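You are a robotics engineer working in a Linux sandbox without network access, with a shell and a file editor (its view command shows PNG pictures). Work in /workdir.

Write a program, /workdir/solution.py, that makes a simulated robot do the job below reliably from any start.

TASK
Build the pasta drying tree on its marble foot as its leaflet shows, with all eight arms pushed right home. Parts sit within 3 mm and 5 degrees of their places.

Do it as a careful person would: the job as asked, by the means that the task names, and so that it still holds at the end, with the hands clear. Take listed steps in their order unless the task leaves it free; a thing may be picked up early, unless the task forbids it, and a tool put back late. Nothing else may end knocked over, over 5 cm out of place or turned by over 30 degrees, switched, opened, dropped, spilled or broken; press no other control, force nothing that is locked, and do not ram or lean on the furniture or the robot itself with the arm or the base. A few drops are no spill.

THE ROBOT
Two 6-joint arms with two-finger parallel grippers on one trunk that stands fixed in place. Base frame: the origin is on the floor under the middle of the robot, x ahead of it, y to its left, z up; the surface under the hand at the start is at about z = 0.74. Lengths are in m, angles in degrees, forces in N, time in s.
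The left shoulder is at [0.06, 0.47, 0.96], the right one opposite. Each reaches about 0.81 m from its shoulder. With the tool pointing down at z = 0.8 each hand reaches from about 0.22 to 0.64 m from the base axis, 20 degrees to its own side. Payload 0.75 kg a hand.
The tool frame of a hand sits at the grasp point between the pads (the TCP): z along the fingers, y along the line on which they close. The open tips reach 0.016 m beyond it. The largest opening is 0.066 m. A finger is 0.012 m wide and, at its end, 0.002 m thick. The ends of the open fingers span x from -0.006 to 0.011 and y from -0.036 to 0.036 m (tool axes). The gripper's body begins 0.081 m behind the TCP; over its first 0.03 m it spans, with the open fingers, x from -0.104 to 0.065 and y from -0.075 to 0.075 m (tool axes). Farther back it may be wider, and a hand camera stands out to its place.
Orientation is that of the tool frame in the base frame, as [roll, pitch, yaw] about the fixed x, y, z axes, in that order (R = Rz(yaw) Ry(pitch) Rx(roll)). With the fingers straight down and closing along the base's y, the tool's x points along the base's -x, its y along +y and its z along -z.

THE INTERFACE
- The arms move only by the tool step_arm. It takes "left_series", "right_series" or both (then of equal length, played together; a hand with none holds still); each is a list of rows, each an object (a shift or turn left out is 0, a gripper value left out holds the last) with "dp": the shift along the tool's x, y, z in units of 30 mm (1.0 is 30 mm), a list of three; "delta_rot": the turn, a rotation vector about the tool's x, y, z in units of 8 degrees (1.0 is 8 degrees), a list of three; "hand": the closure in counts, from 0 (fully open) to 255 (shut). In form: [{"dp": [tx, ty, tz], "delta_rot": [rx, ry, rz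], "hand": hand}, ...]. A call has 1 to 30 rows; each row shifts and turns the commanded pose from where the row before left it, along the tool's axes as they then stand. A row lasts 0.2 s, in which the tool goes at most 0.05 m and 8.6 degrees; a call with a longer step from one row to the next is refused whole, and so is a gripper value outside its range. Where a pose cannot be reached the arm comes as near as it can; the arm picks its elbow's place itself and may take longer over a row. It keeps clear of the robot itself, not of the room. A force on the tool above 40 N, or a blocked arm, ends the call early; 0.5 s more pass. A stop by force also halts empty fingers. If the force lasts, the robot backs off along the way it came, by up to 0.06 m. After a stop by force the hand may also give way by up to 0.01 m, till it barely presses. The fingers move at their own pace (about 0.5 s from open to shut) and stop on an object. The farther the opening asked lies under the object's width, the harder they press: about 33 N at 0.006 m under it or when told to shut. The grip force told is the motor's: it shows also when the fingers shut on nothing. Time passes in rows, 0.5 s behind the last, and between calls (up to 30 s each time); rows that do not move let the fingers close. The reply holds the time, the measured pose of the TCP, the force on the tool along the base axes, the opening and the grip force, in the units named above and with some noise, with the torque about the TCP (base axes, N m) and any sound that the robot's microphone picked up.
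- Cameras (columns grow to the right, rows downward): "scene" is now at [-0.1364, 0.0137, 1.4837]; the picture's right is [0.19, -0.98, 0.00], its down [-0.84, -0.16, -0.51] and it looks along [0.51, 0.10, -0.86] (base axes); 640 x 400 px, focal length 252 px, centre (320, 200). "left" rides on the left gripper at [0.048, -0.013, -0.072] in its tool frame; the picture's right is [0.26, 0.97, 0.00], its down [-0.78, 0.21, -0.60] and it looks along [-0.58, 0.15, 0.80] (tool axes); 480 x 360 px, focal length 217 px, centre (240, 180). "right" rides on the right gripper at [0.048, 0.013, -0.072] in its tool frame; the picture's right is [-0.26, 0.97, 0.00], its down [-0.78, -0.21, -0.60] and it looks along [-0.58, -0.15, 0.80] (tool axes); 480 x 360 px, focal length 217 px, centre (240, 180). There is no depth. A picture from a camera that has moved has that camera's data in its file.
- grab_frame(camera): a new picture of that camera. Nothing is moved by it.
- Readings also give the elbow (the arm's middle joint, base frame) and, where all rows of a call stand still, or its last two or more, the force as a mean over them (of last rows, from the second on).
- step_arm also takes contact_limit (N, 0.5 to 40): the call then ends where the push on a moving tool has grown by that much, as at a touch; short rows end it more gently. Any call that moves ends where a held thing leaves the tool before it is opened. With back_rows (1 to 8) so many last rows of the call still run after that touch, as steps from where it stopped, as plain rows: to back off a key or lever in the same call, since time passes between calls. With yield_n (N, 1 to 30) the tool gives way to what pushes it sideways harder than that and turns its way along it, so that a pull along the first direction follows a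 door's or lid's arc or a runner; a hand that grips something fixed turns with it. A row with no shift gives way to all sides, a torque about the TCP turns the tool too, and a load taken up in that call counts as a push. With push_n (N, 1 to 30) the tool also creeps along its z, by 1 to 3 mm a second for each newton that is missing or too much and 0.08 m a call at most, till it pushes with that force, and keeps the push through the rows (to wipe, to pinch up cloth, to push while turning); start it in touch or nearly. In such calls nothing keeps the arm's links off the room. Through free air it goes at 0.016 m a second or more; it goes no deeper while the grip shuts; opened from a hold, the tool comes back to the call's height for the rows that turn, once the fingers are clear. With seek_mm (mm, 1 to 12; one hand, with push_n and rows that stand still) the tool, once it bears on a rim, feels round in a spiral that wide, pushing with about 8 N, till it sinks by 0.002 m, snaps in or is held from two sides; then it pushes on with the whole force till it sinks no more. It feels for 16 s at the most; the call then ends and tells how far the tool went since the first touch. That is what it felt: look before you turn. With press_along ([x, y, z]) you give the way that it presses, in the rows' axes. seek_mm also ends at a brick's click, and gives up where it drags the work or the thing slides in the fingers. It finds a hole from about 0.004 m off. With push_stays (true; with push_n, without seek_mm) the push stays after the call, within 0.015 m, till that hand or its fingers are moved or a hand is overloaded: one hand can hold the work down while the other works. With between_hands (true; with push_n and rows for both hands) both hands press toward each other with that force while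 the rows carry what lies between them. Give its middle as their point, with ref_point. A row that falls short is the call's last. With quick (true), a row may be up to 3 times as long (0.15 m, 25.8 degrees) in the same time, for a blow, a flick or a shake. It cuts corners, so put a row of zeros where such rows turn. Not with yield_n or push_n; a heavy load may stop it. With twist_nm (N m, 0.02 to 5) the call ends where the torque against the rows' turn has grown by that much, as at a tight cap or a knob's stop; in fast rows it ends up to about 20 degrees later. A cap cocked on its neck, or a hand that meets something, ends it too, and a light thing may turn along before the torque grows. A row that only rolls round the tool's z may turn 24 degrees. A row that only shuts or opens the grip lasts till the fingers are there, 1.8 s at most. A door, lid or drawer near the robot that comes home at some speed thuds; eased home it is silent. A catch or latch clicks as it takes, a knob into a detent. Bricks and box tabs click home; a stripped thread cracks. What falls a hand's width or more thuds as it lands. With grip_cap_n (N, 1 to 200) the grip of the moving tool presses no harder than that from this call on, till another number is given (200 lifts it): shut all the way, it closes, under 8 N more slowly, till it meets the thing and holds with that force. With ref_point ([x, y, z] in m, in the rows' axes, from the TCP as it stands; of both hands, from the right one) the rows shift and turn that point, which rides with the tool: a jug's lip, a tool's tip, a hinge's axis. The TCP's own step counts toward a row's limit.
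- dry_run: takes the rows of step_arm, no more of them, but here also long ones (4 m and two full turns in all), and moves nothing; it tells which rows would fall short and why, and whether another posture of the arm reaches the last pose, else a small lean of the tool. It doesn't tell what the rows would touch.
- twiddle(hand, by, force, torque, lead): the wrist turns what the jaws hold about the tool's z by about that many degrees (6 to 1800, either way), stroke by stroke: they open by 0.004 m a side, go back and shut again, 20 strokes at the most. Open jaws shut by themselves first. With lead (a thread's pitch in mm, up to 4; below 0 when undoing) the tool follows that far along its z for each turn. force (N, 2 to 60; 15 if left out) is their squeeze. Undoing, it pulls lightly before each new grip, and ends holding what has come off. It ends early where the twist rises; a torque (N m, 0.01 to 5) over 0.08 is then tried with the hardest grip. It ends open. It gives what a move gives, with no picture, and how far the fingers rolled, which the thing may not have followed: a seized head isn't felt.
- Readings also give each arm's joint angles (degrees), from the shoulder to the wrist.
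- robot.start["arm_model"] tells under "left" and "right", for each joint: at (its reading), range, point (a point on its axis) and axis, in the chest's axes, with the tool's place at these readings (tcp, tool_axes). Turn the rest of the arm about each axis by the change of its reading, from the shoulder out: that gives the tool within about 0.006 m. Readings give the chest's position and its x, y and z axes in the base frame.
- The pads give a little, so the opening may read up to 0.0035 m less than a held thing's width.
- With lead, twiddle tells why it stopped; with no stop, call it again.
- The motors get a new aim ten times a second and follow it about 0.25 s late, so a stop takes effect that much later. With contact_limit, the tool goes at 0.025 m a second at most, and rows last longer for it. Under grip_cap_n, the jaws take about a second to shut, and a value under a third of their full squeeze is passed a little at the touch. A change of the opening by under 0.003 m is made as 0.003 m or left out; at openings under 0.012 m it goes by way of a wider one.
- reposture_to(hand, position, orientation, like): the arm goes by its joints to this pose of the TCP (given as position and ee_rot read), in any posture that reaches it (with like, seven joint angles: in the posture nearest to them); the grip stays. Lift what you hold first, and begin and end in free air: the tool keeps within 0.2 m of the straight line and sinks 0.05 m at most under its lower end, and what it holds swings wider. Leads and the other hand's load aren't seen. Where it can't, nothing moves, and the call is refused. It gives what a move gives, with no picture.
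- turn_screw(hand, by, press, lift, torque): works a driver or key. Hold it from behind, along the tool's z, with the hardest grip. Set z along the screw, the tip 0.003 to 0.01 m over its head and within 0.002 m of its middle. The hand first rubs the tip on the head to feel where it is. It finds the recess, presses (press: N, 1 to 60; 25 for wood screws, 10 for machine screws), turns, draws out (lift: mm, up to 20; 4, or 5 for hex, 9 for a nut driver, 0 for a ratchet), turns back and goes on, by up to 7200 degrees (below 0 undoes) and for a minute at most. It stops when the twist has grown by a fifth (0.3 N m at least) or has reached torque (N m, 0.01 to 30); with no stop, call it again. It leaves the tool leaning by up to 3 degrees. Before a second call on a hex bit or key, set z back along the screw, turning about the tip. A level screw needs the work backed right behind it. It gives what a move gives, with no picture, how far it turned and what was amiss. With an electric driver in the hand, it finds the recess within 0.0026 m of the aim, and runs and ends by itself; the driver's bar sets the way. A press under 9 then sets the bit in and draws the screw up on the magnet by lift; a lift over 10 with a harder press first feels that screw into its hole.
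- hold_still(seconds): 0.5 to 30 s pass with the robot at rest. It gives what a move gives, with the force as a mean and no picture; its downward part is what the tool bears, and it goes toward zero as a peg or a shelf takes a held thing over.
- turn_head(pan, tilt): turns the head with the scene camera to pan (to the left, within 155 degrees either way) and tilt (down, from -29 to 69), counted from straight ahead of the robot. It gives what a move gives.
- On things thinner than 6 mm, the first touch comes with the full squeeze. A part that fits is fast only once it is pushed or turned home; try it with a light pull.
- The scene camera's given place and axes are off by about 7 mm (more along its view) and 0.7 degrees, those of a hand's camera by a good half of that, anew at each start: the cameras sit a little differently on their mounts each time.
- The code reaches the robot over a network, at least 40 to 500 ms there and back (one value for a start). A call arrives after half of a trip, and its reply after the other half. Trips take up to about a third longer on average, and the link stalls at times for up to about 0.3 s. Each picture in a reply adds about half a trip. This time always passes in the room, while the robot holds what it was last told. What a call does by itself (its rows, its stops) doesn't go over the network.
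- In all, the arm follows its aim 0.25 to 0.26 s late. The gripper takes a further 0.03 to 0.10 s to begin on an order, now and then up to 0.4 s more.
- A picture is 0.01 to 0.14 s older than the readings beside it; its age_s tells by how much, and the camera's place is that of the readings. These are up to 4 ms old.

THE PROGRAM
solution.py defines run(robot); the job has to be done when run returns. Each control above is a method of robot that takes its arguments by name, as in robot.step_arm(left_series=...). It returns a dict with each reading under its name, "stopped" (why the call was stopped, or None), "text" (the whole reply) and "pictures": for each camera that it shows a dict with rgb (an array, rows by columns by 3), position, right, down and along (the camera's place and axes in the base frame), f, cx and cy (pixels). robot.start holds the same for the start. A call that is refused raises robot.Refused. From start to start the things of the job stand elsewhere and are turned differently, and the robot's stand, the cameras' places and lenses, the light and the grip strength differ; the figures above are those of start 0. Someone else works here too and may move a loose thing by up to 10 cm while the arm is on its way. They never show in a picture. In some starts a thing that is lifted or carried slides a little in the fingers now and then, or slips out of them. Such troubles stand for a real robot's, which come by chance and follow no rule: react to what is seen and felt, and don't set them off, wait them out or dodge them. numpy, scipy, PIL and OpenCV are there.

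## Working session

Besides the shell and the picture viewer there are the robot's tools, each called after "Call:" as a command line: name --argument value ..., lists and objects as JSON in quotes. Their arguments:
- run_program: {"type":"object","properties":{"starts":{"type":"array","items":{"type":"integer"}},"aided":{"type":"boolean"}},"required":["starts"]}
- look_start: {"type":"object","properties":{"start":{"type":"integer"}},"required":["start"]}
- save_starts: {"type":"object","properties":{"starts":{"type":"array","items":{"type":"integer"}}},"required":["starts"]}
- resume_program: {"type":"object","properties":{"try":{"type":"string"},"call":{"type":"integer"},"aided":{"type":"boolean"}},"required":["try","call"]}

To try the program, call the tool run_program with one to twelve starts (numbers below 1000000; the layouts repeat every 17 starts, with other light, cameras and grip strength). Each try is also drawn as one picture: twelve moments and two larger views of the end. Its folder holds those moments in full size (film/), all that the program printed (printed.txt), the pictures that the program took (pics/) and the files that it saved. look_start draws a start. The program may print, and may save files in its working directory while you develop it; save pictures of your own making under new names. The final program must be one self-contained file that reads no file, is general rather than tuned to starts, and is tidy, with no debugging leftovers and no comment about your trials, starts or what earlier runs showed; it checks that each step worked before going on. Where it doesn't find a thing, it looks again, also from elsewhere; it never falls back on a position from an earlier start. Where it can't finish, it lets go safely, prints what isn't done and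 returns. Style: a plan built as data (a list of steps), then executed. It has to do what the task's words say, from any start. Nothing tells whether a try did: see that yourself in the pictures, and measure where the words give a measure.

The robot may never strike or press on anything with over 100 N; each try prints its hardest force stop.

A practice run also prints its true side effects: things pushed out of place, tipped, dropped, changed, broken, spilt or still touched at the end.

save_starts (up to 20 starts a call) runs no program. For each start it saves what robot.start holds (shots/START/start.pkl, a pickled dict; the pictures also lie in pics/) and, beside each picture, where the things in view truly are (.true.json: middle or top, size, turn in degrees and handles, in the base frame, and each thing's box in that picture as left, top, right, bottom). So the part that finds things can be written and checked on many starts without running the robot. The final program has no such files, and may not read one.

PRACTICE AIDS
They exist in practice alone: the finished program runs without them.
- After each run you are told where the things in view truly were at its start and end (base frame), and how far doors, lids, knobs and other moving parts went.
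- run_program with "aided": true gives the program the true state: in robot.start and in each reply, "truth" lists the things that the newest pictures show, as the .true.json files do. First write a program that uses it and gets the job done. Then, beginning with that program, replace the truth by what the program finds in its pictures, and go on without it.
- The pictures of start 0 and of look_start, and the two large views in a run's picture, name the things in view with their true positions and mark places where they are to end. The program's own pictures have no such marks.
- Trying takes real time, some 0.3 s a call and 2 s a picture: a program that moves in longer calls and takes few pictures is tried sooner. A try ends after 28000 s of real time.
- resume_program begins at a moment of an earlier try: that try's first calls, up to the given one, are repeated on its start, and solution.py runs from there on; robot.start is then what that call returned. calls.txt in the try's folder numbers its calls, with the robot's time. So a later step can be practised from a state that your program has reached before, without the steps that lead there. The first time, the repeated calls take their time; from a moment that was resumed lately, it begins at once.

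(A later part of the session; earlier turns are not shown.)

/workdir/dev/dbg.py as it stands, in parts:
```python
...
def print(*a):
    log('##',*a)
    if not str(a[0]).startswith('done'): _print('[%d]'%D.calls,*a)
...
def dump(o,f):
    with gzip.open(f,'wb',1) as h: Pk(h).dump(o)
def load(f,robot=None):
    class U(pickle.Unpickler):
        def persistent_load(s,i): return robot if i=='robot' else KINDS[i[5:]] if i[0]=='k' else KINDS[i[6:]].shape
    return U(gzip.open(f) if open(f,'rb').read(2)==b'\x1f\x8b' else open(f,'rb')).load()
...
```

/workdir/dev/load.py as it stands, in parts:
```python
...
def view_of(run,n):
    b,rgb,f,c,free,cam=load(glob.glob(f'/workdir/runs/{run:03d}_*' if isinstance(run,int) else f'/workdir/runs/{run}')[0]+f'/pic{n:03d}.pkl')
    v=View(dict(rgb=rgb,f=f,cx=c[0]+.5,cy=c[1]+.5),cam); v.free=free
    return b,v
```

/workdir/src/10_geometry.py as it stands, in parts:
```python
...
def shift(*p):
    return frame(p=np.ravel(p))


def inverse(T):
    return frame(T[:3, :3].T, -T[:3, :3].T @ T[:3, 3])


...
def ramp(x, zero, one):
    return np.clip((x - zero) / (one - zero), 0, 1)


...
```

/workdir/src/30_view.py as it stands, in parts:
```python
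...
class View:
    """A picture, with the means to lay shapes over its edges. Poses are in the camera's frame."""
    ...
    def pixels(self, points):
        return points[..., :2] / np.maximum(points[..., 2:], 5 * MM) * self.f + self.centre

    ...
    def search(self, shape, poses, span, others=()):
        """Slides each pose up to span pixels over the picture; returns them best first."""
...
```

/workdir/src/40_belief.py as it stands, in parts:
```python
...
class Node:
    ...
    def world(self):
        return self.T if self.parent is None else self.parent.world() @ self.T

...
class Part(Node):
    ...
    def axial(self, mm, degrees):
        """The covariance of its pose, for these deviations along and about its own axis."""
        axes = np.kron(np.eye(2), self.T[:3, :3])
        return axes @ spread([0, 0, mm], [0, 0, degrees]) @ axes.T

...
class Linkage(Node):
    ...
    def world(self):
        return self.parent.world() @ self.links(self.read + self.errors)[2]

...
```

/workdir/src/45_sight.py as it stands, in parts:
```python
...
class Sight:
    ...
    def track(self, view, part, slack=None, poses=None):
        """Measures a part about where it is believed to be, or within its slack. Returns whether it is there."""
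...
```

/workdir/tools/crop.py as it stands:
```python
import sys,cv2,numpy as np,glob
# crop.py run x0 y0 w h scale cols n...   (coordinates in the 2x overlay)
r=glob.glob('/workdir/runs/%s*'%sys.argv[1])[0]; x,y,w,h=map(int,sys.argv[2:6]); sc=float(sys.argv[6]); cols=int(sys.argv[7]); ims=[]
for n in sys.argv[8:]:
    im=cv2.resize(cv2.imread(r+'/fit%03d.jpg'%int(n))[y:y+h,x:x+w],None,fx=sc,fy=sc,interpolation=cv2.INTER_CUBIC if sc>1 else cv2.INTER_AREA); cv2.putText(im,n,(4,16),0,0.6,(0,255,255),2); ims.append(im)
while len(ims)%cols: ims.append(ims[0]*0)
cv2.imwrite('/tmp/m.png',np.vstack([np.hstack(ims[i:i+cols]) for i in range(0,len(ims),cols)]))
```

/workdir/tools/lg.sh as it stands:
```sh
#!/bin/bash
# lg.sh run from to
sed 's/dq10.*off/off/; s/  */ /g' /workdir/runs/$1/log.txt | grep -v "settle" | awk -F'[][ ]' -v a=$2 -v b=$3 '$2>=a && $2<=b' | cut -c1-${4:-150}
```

View /tmp/m.png

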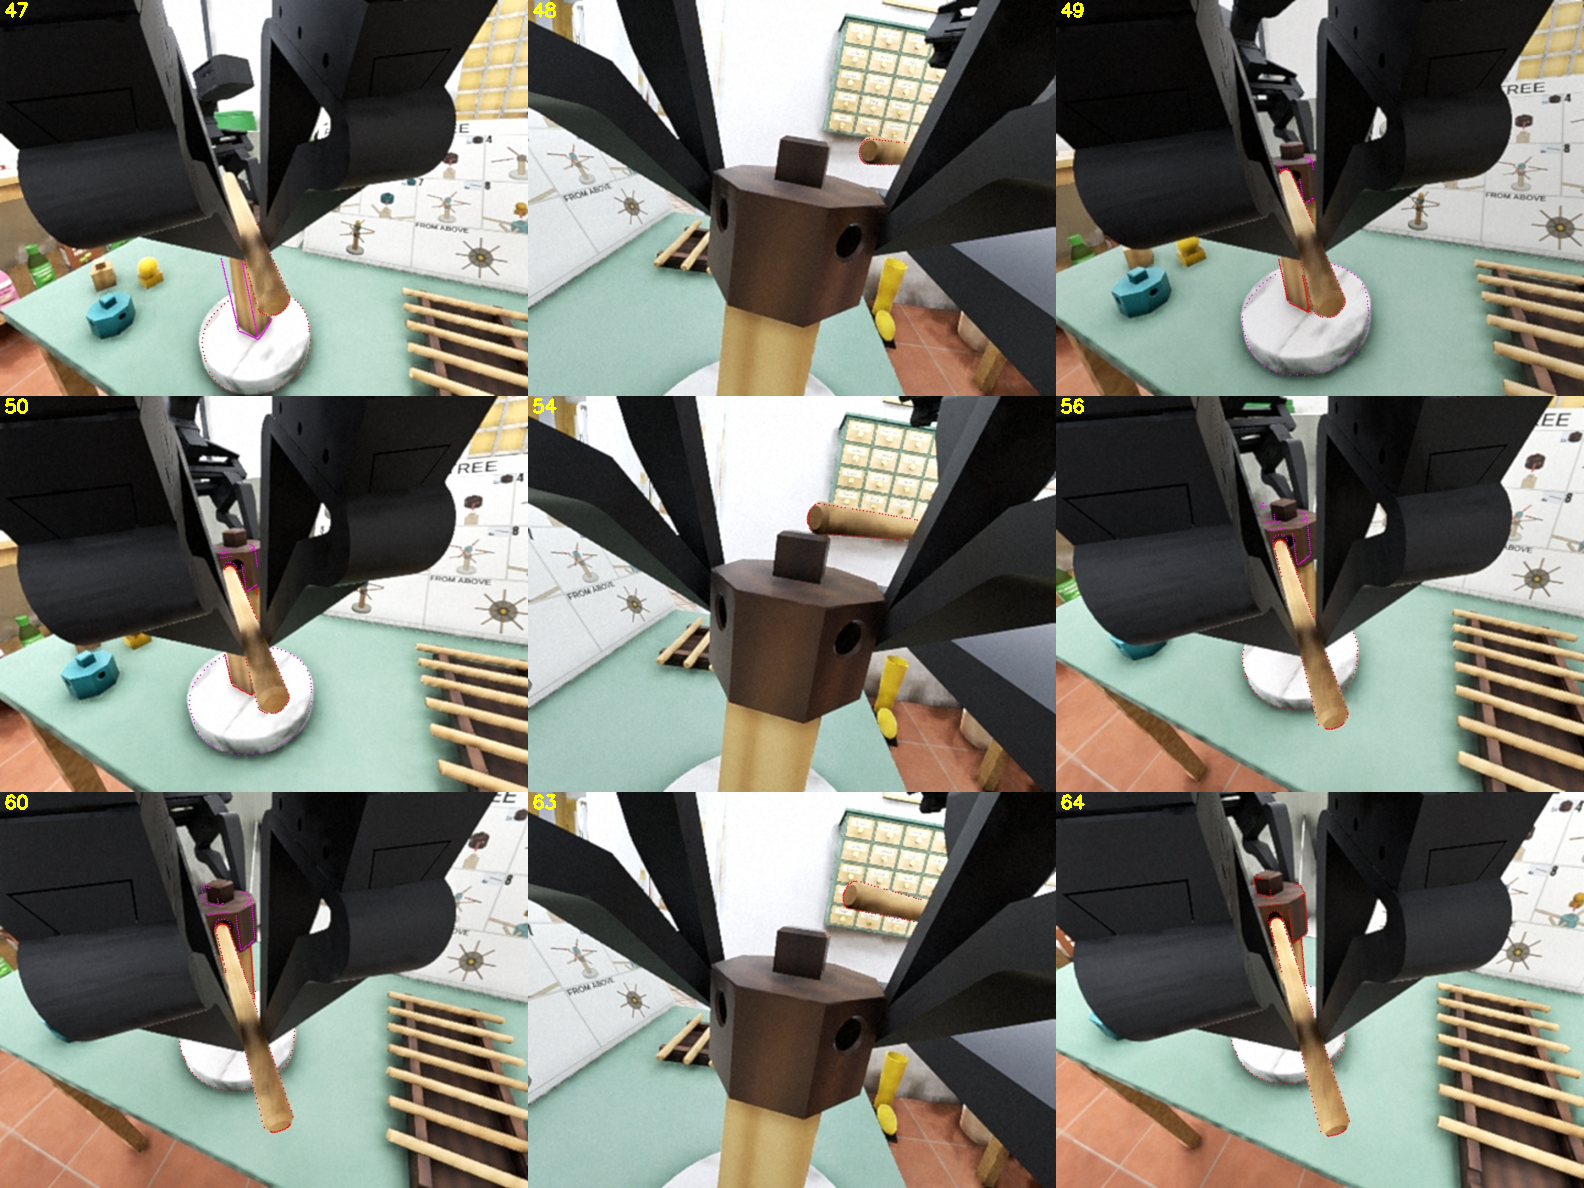

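```bash
cd /workdir; tools/lg.sh 038_start219 660 760 190 | grep -v -E "track (dark hub|foot|column|spacer|finial) OK"; echo; tools/lg.sh 038_start220 335 375 190
```

```text
[660 1428s] pic 159 left
[660 1428s] track teal hub OK 0.96/185 0.96/185 [ 0. 0. 0. 0. -0. 0.]
[661 1428s] pic 160 right
[661 1428s] track arm 3 OK 0.94/50 0.96/52 [ 0.8 1. -1.9 0.8 -0.8 0.1]
[661 1428s] track foot NO 1.00/13 [425. -9.9 740.5]
[661 1428s] track teal hub OK 0.90/20 [ 0.2 -0.4 0.5 0.1 0.2 -0.2]
[664 1435s] pic 161 left
[664 1435s] track arm 3 OK 0.68/44 0.68/44 [ 0.4 -0.1 -0.4 -0.2 0.3 -0. ]
[667 1439s] pic 162 right
[667 1439s] track arm 3 OK 0.92/84 0.92/84 [ 0.2 -0.1 0. 0.1 -0.1 -0.2]
[667 1439s] track teal hub OK 0.95/44 [ 0.2 0.5 -0.3 -0. -0.1 0.2]
[669 1443s] push right [-0.7 -0.6 -0.8 -0. -0.1 0.1] F [ -9.7 -11.6 -3. ] other [ 0.1 0.1 -0. ] off [ 0.9 0.2 17.1]
[670 1445s] push right [-0.9 -0.9 -0.8 -0.2 -0.1 0.2] F [ -9.5 -11.9 -3.5] other [ 0. -0.1 0. ] off [ 0.6 0.4 11.4]
[671 1447s] push right [-1.4 -1.7 -1.5 -0.3 0.2 -0.1] F [-13.1 -16.3 -3.2] other [1.8 1.7 0.1] off [ 1.2 -0.1 0.7]
[672 1447s] pic 163 right
[672 1447s] track arm 3 OK 0.97/62 0.98/65 [ 0. -0.1 0.2 0.4 -0.4 -0.1]
[672 1447s] track teal hub OK 0.93/28 [-0.1 -0.1 -0.5 0. -0. -0. ]
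[672 1447s] PRESSED arm 3 [ 0.4 -0. 0.7 0.5 0.2 0.1]
[676 1453s] pic 164 right
[676 1453s] track teal hub OK 0.96/125 [-0.2 0.3 -0.6 -0.1 0.2 0.1]
[676 1453s] track arm 3 OK 0.97/109 [-1.2 0. 1.3 0. 1. -0.6]
[676 1453s] PROUD arm 3 0.5 [ 0.8 -0.6 0.5 0.5 1. -0.6] foot [431, -23, 760] y45 t0 | column [432, -23, 839] y-136 t0 | dark hub [433, -23, 922] y131 t1 | spacer [433, -23, 960] y39 t0 | tea
[676 1453s] ## done: push arm 3 of 4 home in the teal hub
[683 1472s] pic 165 left
[683 1472s] track teal hub OK 0.96/219 [ 0.4 -0.3 0.7 -0.4 -0.7 2.6]
[683 1472s] truth foot [431, -23, 760] y45 t0 | column [431, -23, 838] y-136 t0 | dark hub [431, -23, 921] y133 t0 | spacer [431, -23, 959] y41 t0 | teal hub [432, -23, 997] y41 t0 | d22 | d
[689 1483s] GRASPED left teal hub () w 56.0 tilt 46 [-0. 0.1 -1. 0.2 0. -0.2] q [-64. 37. 56. 39. 67. -74.]
[692 1503s] TURNED -97 -95.5 F [-2.3 0.4 -2.1] [423.3 -9.3 740.5]
[693 1504s] TURNED 2 2.7 F [ 2.2 -1.9 0.5] [423.3 -9.3 740.5]
[694 1504s] pic 166 left
[694 1504s] track teal hub OK 0.99/181 0.99/181 [ 0.4 1.4 0.6 0.3 -0.7 3.3]
[696 1513s] pic 167 right
[696 1513s] track arm 1 OK 0.99/149 [-0.9 3.5 1.2 0.4 0. 0.3]
[697 1515s] TEXT step_arm ['stopped in row 4 (right hand): the force on the tool passed its limit at 40 N (the readings are from after the stop); the commanded pose is now the measured one']
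[698 1516s] ## trouble (push arm 4 of 4 home in the teal hub): the right arm was stopped
[700 1518s] pic 168 right
[700 1518s] track arm 1 OK 0.97/150 [-0.6 1.1 0.6 0.1 0. 0. ]
[701 1520s] TEXT step_arm ['stopped in row 4 (right hand): the force on the tool passed its limit at 40 N (the readings are from after the stop); the commanded pose is now the measured one']
[702 1521s] ## trouble (push arm 4 of 4 home in the teal hub): the right arm was stopped
[704 1523s] pic 169 right
[704 1523s] track arm 1 OK 0.99/149 [-0.1 0.7 0.5 0. -0.1 0. ]
[707 1528s] pic 170 right
[707 1528s] track arm 1 OK 0.97/139 [-0.2 0.4 -0.9 -0. 0. 0. ]
[713 1538s] GRASPED right arm 1 (0,) w 8.7 tilt 25 [ 2.2 -0.1 4. -0.1 -0.2 -0.1] q [ 24. 64. 41. -19. 83. 106.]
[717 1548s] pic 171 left
[717 1548s] track teal hub OK 0.99/183 0.99/183 [-0. -0.1 -0. -0.2 0. -0. ]
[718 1548s] pic 172 right
[718 1548s] track arm 1 OK 0.89/47 0.96/46 [-0.2 0.7 -2.4 0.5 -0.3 0.5]
[718 1548s] track spacer NO 0.87/15 [426. -8.7 932.2]
[721 1554s] pic 173 left
[721 1554s] track arm 1 OK 0.69/48 0.65/48 [-1. -0.3 -3. -3. 2.9 -0.4]
[724 1558s] pic 174 right
[724 1558s] track arm 1 OK 0.93/74 0.95/77 [ 0. -0.1 0.3 0.1 -0.3 -0.1]
[724 1558s] track teal hub OK 0.92/51 [-0. 0.5 -1. 0.1 0. -0. ]
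[727 1564s] push right [ 0.2 0.4 -1.2 -0.2 0.1 -0.1] F [-10.8 -12.2 -5.4] other [-0. 0.1 -0. ] off [ 0.9 -0.2 15.7]
[728 1566s] push right [-0.1 0.4 -1.2 -0.1 0.1 0.2] F [-11. -12. -5.6] other [0. 0. 0.] off [1. 0. 9.8]
[729 1568s] push right [-3.3 -1.9 -1.1 -0.3 0.5 0.1] F [-17. -19.9 -4. ] other [ 5.5 4.9 -0.3] off [ 0. -2.5 7.1]
[730 1572s] rock right [-2.7 -1.3 -1.3 -0.1 0.2 0.1] F [-13.7 -18.8 -3.6] other [ 0.9 -0. 0.3] off [ 0.9 -3.1 6.9]
[731 1572s] pic 175 right
[731 1572s] track arm 1 OK 0.63/62 0.95/78 [-12.1 -12.5 0.4 2.1 -1.9 -1. ]
[731 1572s] track teal hub OK 0.97/33 [-0.5 0.7 0.8 0.2 -0.1 -0. ]
[732 1575s] push right [-4. -2.3 -1. -0.2 0.8 0.2] F [-19.8 -21.3 -4.2] other [2.4 2.1 0.3] off [ 0.7 -2.3 23.6]
[733 1580s] rock right [-3.2 -2.3 -1.1 -0.3 0.6 -0.1] F [-17.2 -20.7 -3.1] other [-0.3 -0.3 0. ] off [ 0.6 -2. 22.7]
[734 1581s] push right [-3. -2.8 -2. -0.5 0.8 -0. ] F [-19.8 -22.9 -2.7] other [1.5 1.5 0.4] off [ 1.7 -2. 19. ]
[735 1586s] rock right [-3.3 -2.3 -0. -0.2 0.6 -0.2] F [-16.8 -19.6 -4.1] other [-0.7 -0.1 0.1] off [ 0.1 -2.1 18.3]
[736 1586s] pic 176 right
[736 1586s] track arm 1 OK 0.97/80 0.96/76 [-3.7 -3.8 1.1 1.5 -0.7 -0.3]
[736 1586s] track teal hub OK 0.93/46 [ 0.6 0.2 0.4 -0. 0.1 -0.2]
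[738 1589s] ## trouble (push arm 4 of 4 home in the teal hub): the arm 1 does not go into its fit
[739 1591s] TEXT step_arm ['stopped in row 5 (right hand): the held thing left the tool; the commanded pose is now the measured one']
[741 1594s] ## trouble (push arm 4 of 4 home in the teal hub): the arm 1 slipped in the right hand
[743 1597s] pic 177 right
[743 1597s] ident arm 1 NO 0.69/172 [265.5 -10.3 760.6]
[743 1597s] ident arm 1 NO 0.67/98 [267.4 79.9 756.3]
[745 1606s] pic 178 scene
[747 1634s] pic 179 right
[747 1634s] ident arm 1 NO 0.62/138 [ 702.9 -137.4 763.6]
[748 1641s] TEXT step_arm ['stopped in row 24 (right hand): the force on the tool passed its limit at 40 N (the readings are from after the stop); the commanded pose is now the measured one'
[749 1642s] ## trouble (push arm 4 of 4 home in the teal hub): the right arm was stopped
[751 1645s] pic 180 right
[751 1645s] ident arm 1 NO 0.87/106 [454.4 66.6 797.8]
[751 1645s] ident arm 1 NO 0.83/102 [438.3 42.5 783.9]
[751 1645s] ident arm 1 NO 0.68/181 [265.1 -13.7 760.1]
[753 1655s] pic 181 scene
[755 1684s] pic 182 right
[755 1684s] ident arm 1 NO 0.84/55 [387. 37.2 789.2]
[755 1684s] ident arm 1 NO 0.71/89 [405.9 -22.8 768.7]
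[757 1693s] pic 183 right
[757 1693s] ident arm 1 NO 0.98/88 [462.5 72.3 785.6]
[757 1693s] ident arm 1 NO 0.93/102 [436. 35.2 798.9]
[757 1693s] ident arm 1 NO 0.70/110 [ 652.7 -102.9 800.4]
[760 1705s] pic 184 right
[760 1705s] ident arm 1 NO 0.87/63 [348. 105.3 774.8]
[760 1705s] ident arm 1 NO 0.82/49 [315.2 87.3 787.9]
[760 1705s] ident arm 1 NO 0.67/122 [ 701.8 -137.2 766. ]

[337 745s] pic 80 left
[337 745s] track spacer OK 0.94/118 0.95/117 [-0.1 0.1 -0.1 0.2 0.1 0.1]
[337 745s] track dark hub OK 0.93/123 [-0.3 0.1 -0.2 0.1 0.1 -0.1]
[340 752s] push left [-0.6 0.1 -0.8 0.2 0.3 -0.2] F [ 2.3 -0.8 5.9] other [0. 0. 0.] off [0.1 0.6 8.2]
[341 753s] push left [-0.4 0.2 -2.6 0.2 0.1 -0.2] F [ 3.6 -3.1 8.1] other [0. 0. 0.] off [0.2 0.4 0.4]
[342 755s] push left [ 0.7 -2.5 4.6 -0.6 -0.1 0.3] F [-5.5 5.1 4.7] other [0. 0. 0.] off [-2.4 -0.9 0.6]
[343 755s] pic 81 left
[343 755s] track spacer OK 0.88/110 0.94/111 [-0.1 0.6 0.3 0.9 0.1 0.1]
[343 755s] track dark hub OK 0.92/134 [ 0.8 -1.3 1. -0.1 -0.1 0. ]
[343 755s] PRESSED spacer [-0.7 0. -0.1 0.1 -0.4 0.3]
[347 762s] pic 82 left
[347 762s] track dark hub OK 0.90/125 [ 0.3 0.6 -0.8 0. -0. 0. ]
[347 762s] track spacer OK 0.94/155 [-0.2 0.1 0.7 -0.5 0.1 0.1]
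[347 762s] PROUD spacer 0.7 [0. 0.2 0.7 0.1 0.5 0.1] foot [424, 22, 760] y177 t0 | column [424, 22, 839] y177 t0 | dark hub [424, 22, 921] y177 t0 | spacer [424, 22, 959] y87 t0 | d22 | d22 
[347 762s] ## done: put the spacer on the dark hub
[349 767s] pic 83 left
[349 767s] track teal hub OK 0.93/256 [-0.5 -1.7 0.1 0.1 -0.2 0.2]
[351 770s] pic 84 left
[351 770s] track teal hub OK 0.93/257 [-0.1 0. -0. 0.2 -0. 0. ]
[353 774s] TEXT step_arm ['stopped in row 5 (left hand): the force on the tool passed its limit at 40 N (the readings are from after the stop); the commanded pose is now the measured one']
[354 775s] ## trouble (put the teal hub on the spacer): the left arm was stopped
[356 777s] pic 85 left
[356 777s] track teal hub OK 0.26/253 0.87/262 [ 8.6 -8.6 0. 0. -0.1 1.2]
[359 782s] pic 86 left
[359 782s] track teal hub OK 0.95/252 [-0.3 0.5 -0.2 0.1 0. -0. ]
[363 790s] GRASPED left teal hub (0,) w 55.7 tilt 25 [ 0.5 -0. 0. -0.1 -0. 0. ] q [-12. 17. 140. -67. 25. 124.]
[367 800s] pic 87 left
[367 800s] track teal hub OK 0.95/203 0.95/203 [ 0. 0.2 0.5 -0.2 -0.2 -0.2]
[367 800s] track dark hub OK 0.91/32 [ 1.4 0.4 0.5 -0.1 -0.2 0.1]
[367 800s] track spacer OK 0.86/101 [ 0.2 -0.2 -0.1 0.3 -0.1 -0. ]
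[370 805s] pic 88 left
[370 805s] track teal hub OK 0.94/203 0.96/203 [-0.1 0.1 0. 0. 0.1 0. ]
[370 805s] track dark hub OK 0.96/46 [ 0. 0.6 -0.7 0. 0.1 -0. ]
[370 805s] track spacer OK 0.99/71 [0.2 0. 0. 0.2 0. 0. ]
[375 815s] push left [-0.3 0.1 0.1 -0.1 -0.1 -0.1] F [ 13.5 -15.8 2.3] other [0. 0. 0.] off [0.1 0.3 9.1]
```

```bash
cd /workdir; python tools/crop.py 038_start220 0 0 960 720 0.55 3 83 84 85; cp /tmp/m.png /tmp/a.png; python tools/crop.py 038_start219 0 0 960 720 0.55 3 167 168 170 174 175 176; python - <<'E'
import cv2,numpy as np
a=cv2.imread('/tmp/a.png');b=cv2.imread('/tmp/m.png');cv2.imwrite('/tmp/m.png',np.vstack([a,b]))
E
grep settle runs/038_start220/log.txt | awk -F'[][ ]' '$2>=347 && $2<=360'; grep settle runs/038_start219/log.txt | awk -F'[][ ]' '$2>=694 && $2<=715'
```

```text
[347 762s]    settle travel right [ 0.2 -1.3  2.5 -0.1 -0.3 -0.2]
[347 762s]    settle travel right [ 0.2 -1.3  2.5 -0.1 -0.3 -0.2]
[348 767s]    settle travel left [ 1.2  2.2  1.2  0.1 -0.3  0.1]
[350 770s]    settle left 1 [ 0.3  1.2  0.1  0.   0.2 -0.1]
[352 772s]    settle left 1 [0.5 1.  0.3 0.2 0.3 0.4]
[354 775s]    settle travel right [ 0.3 -1.3  2.7 -0.2 -0.3 -0.2]
[354 775s]    settle travel right [ 0.3 -1.3  2.7 -0.2 -0.3 -0.2]
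[355 777s]    settle travel left [-0.5 -1.6  0.8 -0.1  0.1  0.5]
[358 782s]    settle left 2 [-0.6 -0.9  0.1 -0.   0.1 -0. ]
[695 1513s]    settle travel right [-0.1  1.6 -2.6  0.  -0.   0.3]
[699 1518s]    settle travel right [ 0.5  2.5  3.1  0.5 -0.2  0.4]
[703 1523s]    settle travel right [ 0.5  0.3 -0.2  0.3  0.   0.4]
[706 1528s]    settle right 2 [ 1.5  0.4 -2.4  0.3 -0.2 -0.1]
[711 1534s]    settle right 4 [ 0.2 -0.1 -0.7 -0.  -0.1  0.1]
```

View /tmp/m.png

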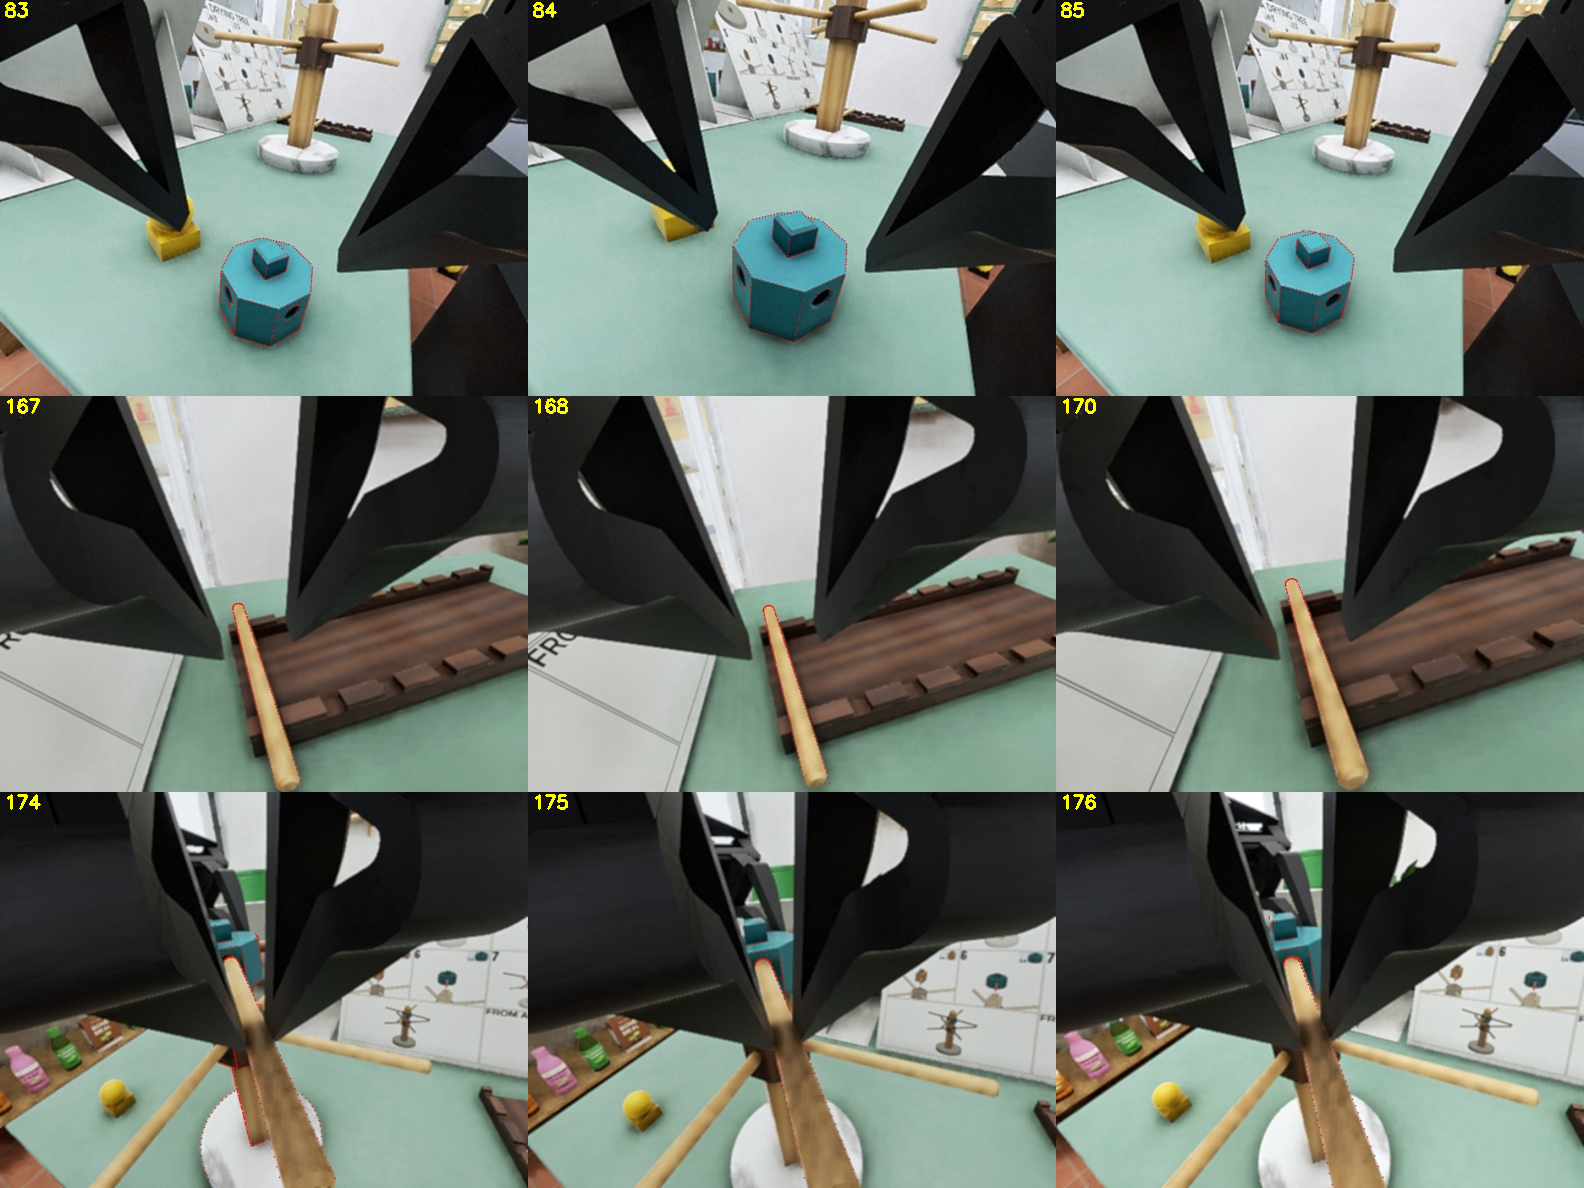

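```bash
cd /workdir; python - <<'E'
import glob,re,os,collections
rows=[]
for d in sorted(glob.glob('runs/0[23][0-9]_start*')):
    if int(d[5:8])<25: continue
    f=d+'/log.txt'
    if not os.path.exists(f): continue
    L=open(f).read().split('\n'); cur=None; stops=0
    for l in L:
        if 'force on the tool passed' in l and cur is None: stops+=1
        m=re.search(r'GRASPED right arm (\d) .* tilt (\d+) \[(.*?)\] q \[(.*?)\]',l)
        if m:
            cur=dict(run=d[5:],call=l.split()[0][1:],tilt=int(m[2]),q=[float(x) for x in m[4].split()],stops=stops); stops=0
        elif cur and '##' in l:
            cur['res']='ok' if 'done' in l else l.split('): ')[-1]; rows.append(cur); cur=None
        elif 'done:' in l: stops=0
import pickle; pickle.dump(rows,open('/tmp/rows.pkl','wb'))
print(len(rows))
def tab(key):
    c=collections.defaultdict(collections.Counter)
    for r in rows: c[key(r)][re.sub(r'\d','',r['res'])]+=1; c[key(r)]['STOPS']+=r['stops']
    for k in sorted(c): print(k,dict(c[k]))
tab(lambda r:r['tilt']//5*5 if r['tilt']<30 else 30 if r['tilt']<40 else 40)
print(); tab(lambda r:int(r['q'][2]//10*10))
print([(r['run'],r['call'],r['tilt'],r['q'],r['res'],r['stops']) for r in rows if r['q'][2]<52])
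E
```

```text
279
15 {'the right arm was stopped': 1, 'STOPS': 0, 'ok': 3, 'the arm  was let fall': 1}
20 {'ok': 3, 'STOPS': 0, 'the arm  does not go into its fit': 2}
25 {'ok': 35, 'STOPS': 3, 'the arm  slipped in the right hand': 1, 'the arm  does not go into its fit': 4, '[ s] ## arm  the right arm was stopped': 1, 'the right arm was stopped': 1, 'the arm  was let fall': 2}
30 {'ok': 180, 'STOPS': 0, 'the arm  slipped in the right hand': 3, 'the arm  does not go into its fit': 13, 'the arm  is not quite home': 2, 'the arm  was let fall': 22, "the right arm can't reach a pose": 1}
40 {'ok': 3, 'STOPS': 0, 'the arm  was let fall': 1}

40 {'the arm  does not go into its fit': 1, 'STOPS': 2, 'the arm  was let fall': 1}
50 {'ok': 7, 'STOPS': 0}
60 {'ok': 10, 'STOPS': 0, 'the arm  does not go into its fit': 1, 'the arm  is not quite home': 1}
70 {'the arm  slipped in the right hand': 1, 'STOPS': 0, 'the arm  does not go into its fit': 3, 'ok': 18, 'the arm  was let fall': 2}
80 {'ok': 28, 'STOPS': 0, '[ s] ## arm  the right arm was stopped': 1, 'the arm  does not go into its fit': 1, 'the arm  was let fall': 4, "the right arm can't reach a pose": 1}
90 {'ok': 24, 'STOPS': 0, 'the arm  does not go into its fit': 2, 'the arm  was let fall': 2, 'the arm  slipped in the right hand': 1}
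100 {'ok': 36, 'STOPS': 1, 'the right arm was stopped': 1, 'the arm  was let fall': 2}
110 {'ok': 37, 'STOPS': 0, 'the arm  does not go into its fit': 4, 'the arm  is not quite home': 1, 'the arm  was let fall': 4}
120 {'ok': 29, 'STOPS': 0, 'the arm  slipped in the right hand': 2, 'the right arm was stopped': 1, 'the arm  does not go into its fit': 4, 'the arm  was let fall': 9}
130 {'ok': 23, 'STOPS': 0, 'the arm  does not go into its fit': 2, 'the arm  was let fall': 1}
140 {'ok': 12, 'STOPS': 0, 'the arm  does not go into its fit': 1, 'the arm  was let fall': 1}
[('025_start38', '438', 25, [27.0, 60.0, 50.0, -18.0, 80.0, 128.0], 'ok', 0), ('037_start202', '594', 35, [-0.0, 62.0, 51.0, 40.0, 78.0, -115.0], 'ok', 0), ('038_start219', '713', 25, [24.0, 64.0, 41.0, -19.0, 83.0, 106.0], 'the arm 1 does not go into its fit', 2), ('038_start220', '537', 15, [26.0, 60.0, 48.0, -11.0, 79.0, 119.0], 'the arm 2 was let fall', 0)]
```

```bash
cd /workdir; python tools/crop.py 038_start219 0 0 960 720 0.55 3 177 178 179 180 181 182; tools/lg.sh 038_start219 736 760 400 | grep -E "TEXT|##"; python - <<'E'
import json
for n in (176,177,178,181):
    T=json.load(open('runs/038_start219/truth%03d.json'%n))
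    print(n,[ [round(x*1000) for x in t['centre']] for t in T if t['name'] in('drying arm','teal hub') and t['centre'][2]>0.95 or t['name']=='drying arm' and t['centre'][2]<0.9])
E
```

```text
[738 1589s] ## trouble (push arm 4 of 4 home in the teal hub): the arm 1 does not go into its fit
[739 1591s] TEXT step_arm ['stopped in row 5 (right hand): the held thing left the tool; the commanded pose is now the measured one']
[741 1594s] ## trouble (push arm 4 of 4 home in the teal hub): the arm 1 slipped in the right hand
[748 1641s] TEXT step_arm ['stopped in row 24 (right hand): the force on the tool passed its limit at 40 N (the readings are from after the stop); the commanded pose is now the measured one']
[749 1642s] ## trouble (push arm 4 of 4 home in the teal hub): the right arm was stopped
176 [[441, -14, 999], [494, -75, 997], [500, 42, 994], [387, 48, 997], [380, -67, 1000]]
177 [[428, -25, 1002], [478, -88, 996], [490, 27, 1006], [378, 39, 1004], [363, -78, 993]]
178 [[428, -24, 1002], [479, -88, 995], [490, 27, 1005], [378, 40, 1004], [363, -78, 993]]
181 [[422, -20, 1001], [463, -91, 1001], [491, 23, 1003], [382, 51, 996], [349, -61, 993]]
```

View /tmp/m.png

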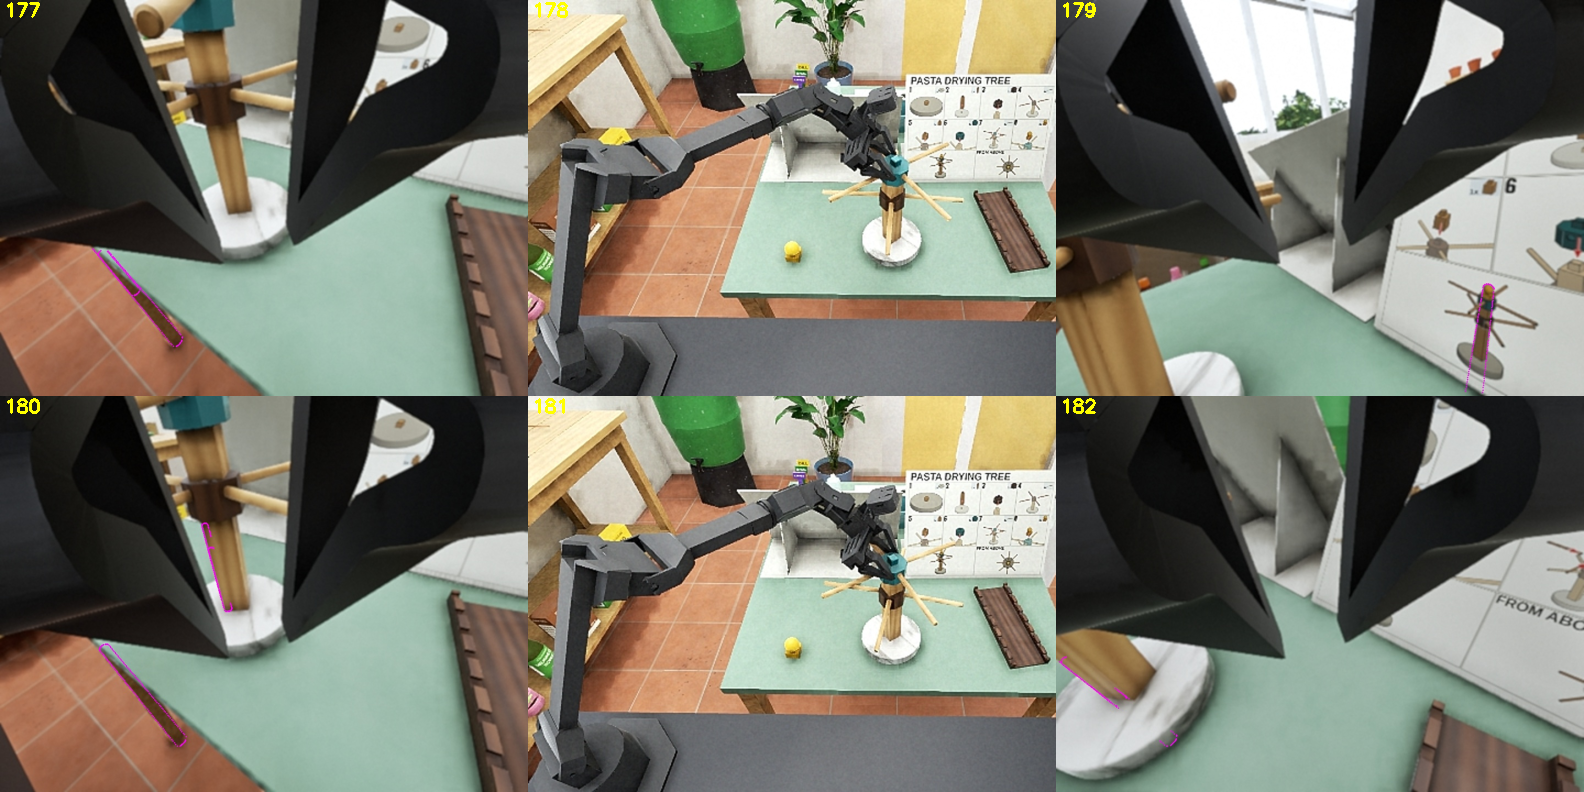

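```bash
cd /workdir; cat dev/load.py; cat tools/crop.py; python tools/crop.py 038_start219 400 150 800 450 1.3 3 173 161 172; cat tools/ed.py; cat tools/exp.sh
```

```text
import sys,glob,pickle,types,json
exec(''.join(open(f).read() for f in sorted(glob.glob('/workdir/src/*.py'))))
np.set_printoptions(precision=1,suppress=True,linewidth=200)
_m=sys.modules['sol']=types.ModuleType('sol')
for _n,_c in list(globals().items()):
    if isinstance(_c,type) and _c.__module__ not in('builtins','collections','itertools','scipy.spatial._qhull'): setattr(_m,_n,_c)
def mmdeg(x): return np.r_[x[:3]/MM,x[3:]/DEG]
def pic(f):
    d=json.load(open(f[:-4]+'.json')); d['rgb']=cv2.imread(f)[:,:,::-1].copy(); return d
import gzip
def load(f,robot=None):
    class U(pickle.Unpickler):
        def persistent_load(s,i): return robot if i=='robot' else KINDS[i[5:]] if i[0]=='k' else KINDS[i[6:]].shape
    return U(gzip.open(f)).load()
def view_of(run,n):
    b,rgb,f,c,free,cam=load(glob.glob(f'/workdir/runs/{run:03d}_*' if isinstance(run,int) else f'/workdir/runs/{run}')[0]+f'/pic{n:03d}.pkl')
    v=View(dict(rgb=rgb,f=f,cx=c[0]+.5,cy=c[1]+.5),cam); v.free=free
    return b,v
import sys,cv2,numpy as np,glob
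# crop.py run x0 y0 w h scale cols n...   (coordinates in the 2x overlay)
r=glob.glob('/workdir/runs/%s*'%sys.argv[1])[0]; x,y,w,h=map(int,sys.argv[2:6]); sc=float(sys.argv[6]); cols=int(sys.argv[7]); ims=[]
for n in sys.argv[8:]:
    im=cv2.resize(cv2.imread(r+'/fit%03d.jpg'%int(n))[y:y+h,x:x+w],None,fx=sc,fy=sc,interpolation=cv2.INTER_CUBIC if sc>1 else cv2.INTER_AREA); cv2.putText(im,n,(4,16),0,0.6,(0,255,255),2); ims.append(im)
while len(ims)%cols: ims.append(ims[0]*0)
cv2.imwrite('/tmp/m.png',np.vstack([np.hstack(ims[i:i+cols]) for i in range(0,len(ims),cols)]))
def sub(p,a,b,n=1):
    p='/workdir/'+p; s=open(p).read()
    assert s.count(a)>=1,(p,a)
    assert n==0 or s.count(a)==n,(p,a,s.count(a))
    open(p,'w').write(s.replace(a,b))
def between(p,a,b,new):
    p='/workdir/'+p; s=open(p).read()
    assert s.count(a)==1,(p,a,s.count(a)); i=s.index(a); j=s.index(b,i) if b else len(s)
    open(p,'w').write(s[:i]+new+s[j:])
#!/bin/bash
# builds solution.py from the core, the development hooks and optional lines
cd /workdir; cat src/*.py dev/dbg.py > solution.py; for l in "$@"; do echo "$l" >> solution.py; done; python -c "import solution"
```

View /tmp/m.png

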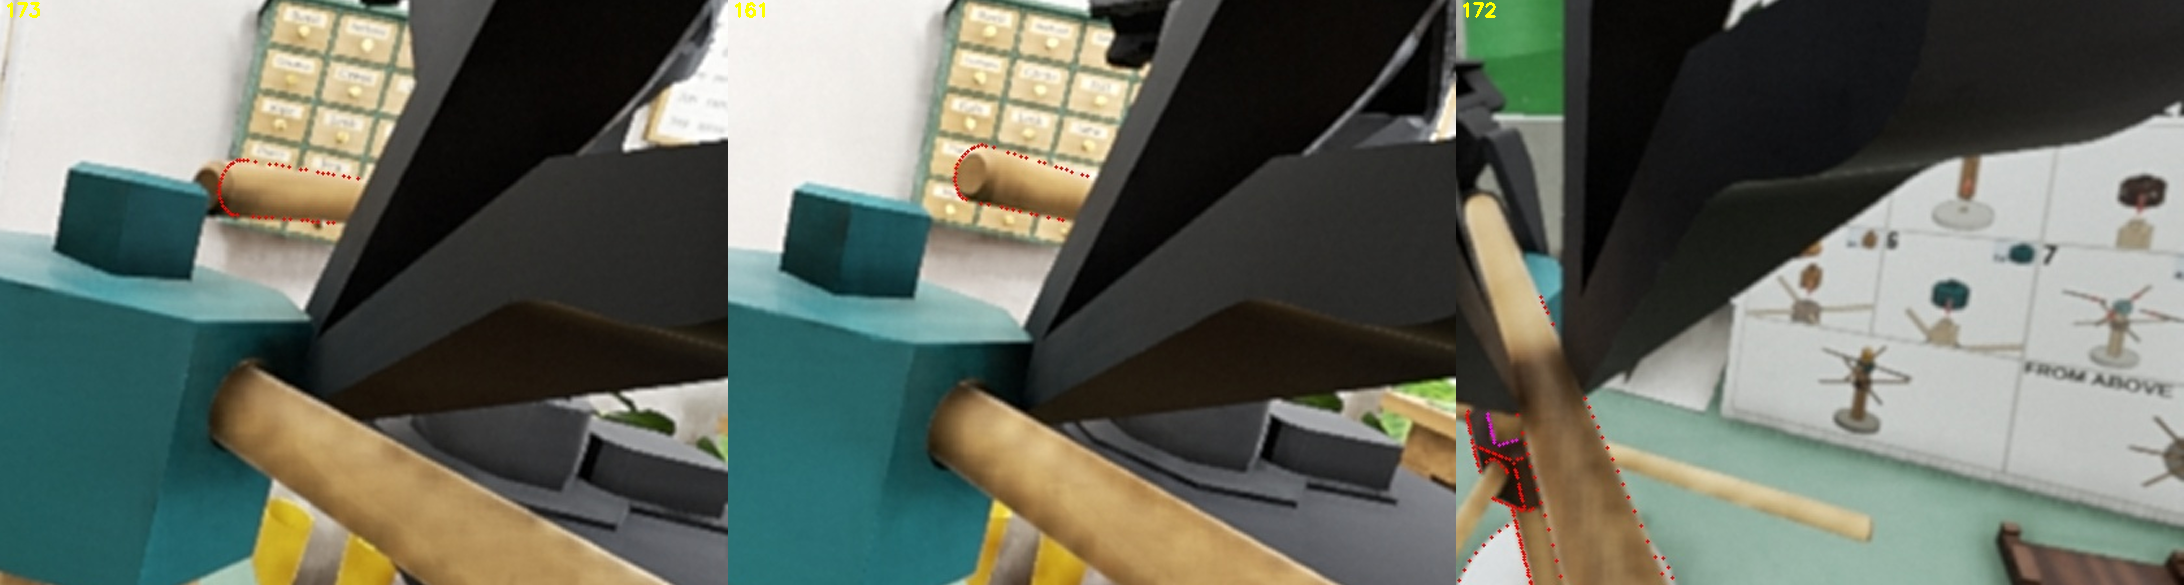

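```bash
cd /workdir; cat > dev/bench_tip.py <<'E'
exec(open('/workdir/dev/load.py').read())
import re,os,copy
def cases():
    out=[]
    for d in sorted(glob.glob('/workdir/runs/03[4-8]_start*')):
        f=d+'/log.txt'
        if not os.path.exists(f): continue
        L=open(f).read().split('\n'); L=[l for l in L if 'settle' not in l]; back=None
        for i,l in enumerate(L):
            m=re.search(r' pic (\d+) left',l)
            if not m: continue
            nxt=re.search(r'track (arm \d) (OK|NO)',L[i+1])
            if nxt and back: out.append((os.path.basename(d),int(m[1]),back,nxt[1]))
            elif re.search(r'track (dark|teal) hub',L[i+1]): back=int(m[1])
    return out
_match=View.match
def slope_along(self,tones,pixels,normals,steps):
    line = pixels[:, None] + steps[:, None] * normals[:, None]
    profile = 0
    for aside in (-1, 0, 1):
        at = (line + aside * normals[:, None, ::-1] * [1, -1]).astype(np.float32)
        profile += cv2.remap(tones, at, None, cv2.INTER_CUBIC, borderMode=cv2.BORDER_REPLICATE)
    profile *= 100 / profile.mean(1, keepdims=True)
    return np.linalg.norm(profile[:, 2:] - profile[:, :-2], axis=2)
def match(self, pixels, normals, reach):
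    steps = np.arange(-reach - 1.5, reach + 1.51, 0.5)
    slope=np.min([slope_along(self,t,pixels,normals,steps) for t in getattr(self,'layers',[self.tones])],axis=0)
    before, here, after = slope[:, :-2], slope[:, 1:-1], slope[:, 2:]
    offset = steps[2:-2] + 0.25 * np.clip((before - after) / np.minimum(before - 2 * here + after, -1e-6), -1, 1)
    strength = np.where((here >= before) & (here > after), here, 0)
    best = np.arange(len(pixels)), (np.sqrt(strength) * np.exp(-0.8 * (offset / reach) ** 2)).argmax(1)
    return offset[best], strength[best]
View.match=match
def A(v,b): v.tones=150*v.tones/b.tones
def B(v,b):
    r=np.log(v.tones/b.tones); r-=np.median(r,axis=(0,1)); c=np.linalg.norm(r,axis=2); v.tones=np.dstack([100+100*np.tanh(c/0.3)]*3).astype(np.float32)
def C(v,b): v.layers=[v.tones,150*v.tones/b.tones]; v.tones=v.layers[1]
def Dm(v,b):
    r=np.log(v.tones/b.tones); r-=np.median(r,axis=(0,1)); m=ramp(np.linalg.norm(r,axis=2),0.05,0.3)[...,None]
    v.tones=(m*v.tones+(1-m)*np.array([80,120,250])).astype(np.float32)
def one(c):
    run,n,back,name=c; res={}
    for k,f in dict(A=A,B=B,C=C,D=Dm).items():
        b,v=view_of(run,n); _,bv=view_of(run,back); part=b.parts[name]
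        if part.parent is not b.right.tool: return None
        f(v,bv); v.chance=0.35
        T=inverse(b.left.camera.world())@part.world(); T0=part.world()@part.end
        fits=[]; bf=b.best_fit
        b.best_fit=lambda *a,**k:(fits.append(bf(*a,**k)),fits[-1])[1]
        ok=b.track(v,part,part.axial(12,0),[T@shift(0,0,s*MM) for s in range(-15,36,5)])
        host=b.left.load
        res[k]=(ok,max(f.share for f in fits),fits[0].count,(inverse(inverse(b.left.camera.world())@T0)@inverse(b.left.camera.world())@part.world()@part.end)[:3,3]/MM)
    return c,res
if __name__=='__main__':
    from multiprocessing import Pool
    cs=cases(); print(len(cs))
    with Pool(2) as p: R=[r for r in p.map(one,cs,4) if r]
    pickle.dump(R,open('/tmp/tip.pkl','wb'))
    for k in 'ABCD': print(k,'ok',np.mean([r[k][0] for _,r in R]).round(3),'share',np.percentile([r[k][1] for _,r in R],[5,25,50])*100)
    for c,r in R:
        z=[r[k][3][2] for k in 'ABCD' if r[k][0]]
        if len(z)>1 and np.ptp(z)>2.5 or len(z) in(1,2,3): print(c,' | '.join('%s %d %.2f/%d %.1f'%(k,*r[k][:3],r[k][3][2]) for k in 'ABCD'))
E
export OMP_NUM_THREADS=1 OPENBLAS_NUM_THREADS=1; time python dev/bench_tip.py
```

```text
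251
A ok 0.991 share [66.7 76.5 85.4]
B ok 1.0 share [73.8 84.8 91.1]
C ok 0.987 share [67.4 78.4 85.7]
D ok 0.996 share [72.4 85.7 91.3]
('037_start200', 88, 86, 'arm 5') A 1 0.92/54 29.4 | B 1 0.81/52 22.1 | C 1 0.85/50 27.7 | D 1 0.72/53 22.1
('037_start201', 126, 124, 'arm 6') A 1 0.79/47 4.0 | B 1 0.91/47 1.1 | C 1 0.79/47 4.0 | D 1 0.94/46 1.0
('037_start202', 77, 75, 'arm 3') A 1 0.88/50 3.2 | B 1 0.94/51 0.6 | C 1 0.96/50 0.7 | D 1 0.96/51 0.6
('038_start215', 48, 46, 'arm 1') A 1 0.94/36 3.4 | B 1 0.76/45 0.0 | C 1 0.72/36 1.6 | D 1 0.92/36 0.2
('038_start215', 53, 51, 'arm 1') A 0 0.37/54 0.0 | B 1 0.66/50 0.3 | C 0 0.39/54 0.0 | D 0 0.46/48 0.0
('038_start219', 62, 60, 'arm 7') A 0 0.40/51 -0.0 | B 1 0.80/52 -1.6 | C 0 0.37/52 -0.0 | D 1 0.55/53 -1.6
('038_start219', 63, 60, 'arm 7') A 1 0.51/45 -5.5 | B 1 0.69/36 3.7 | C 0 0.43/48 -0.0 | D 1 0.65/46 0.7
real	1m25.596s
user	2m41.836s
sys	0m4.938s
```

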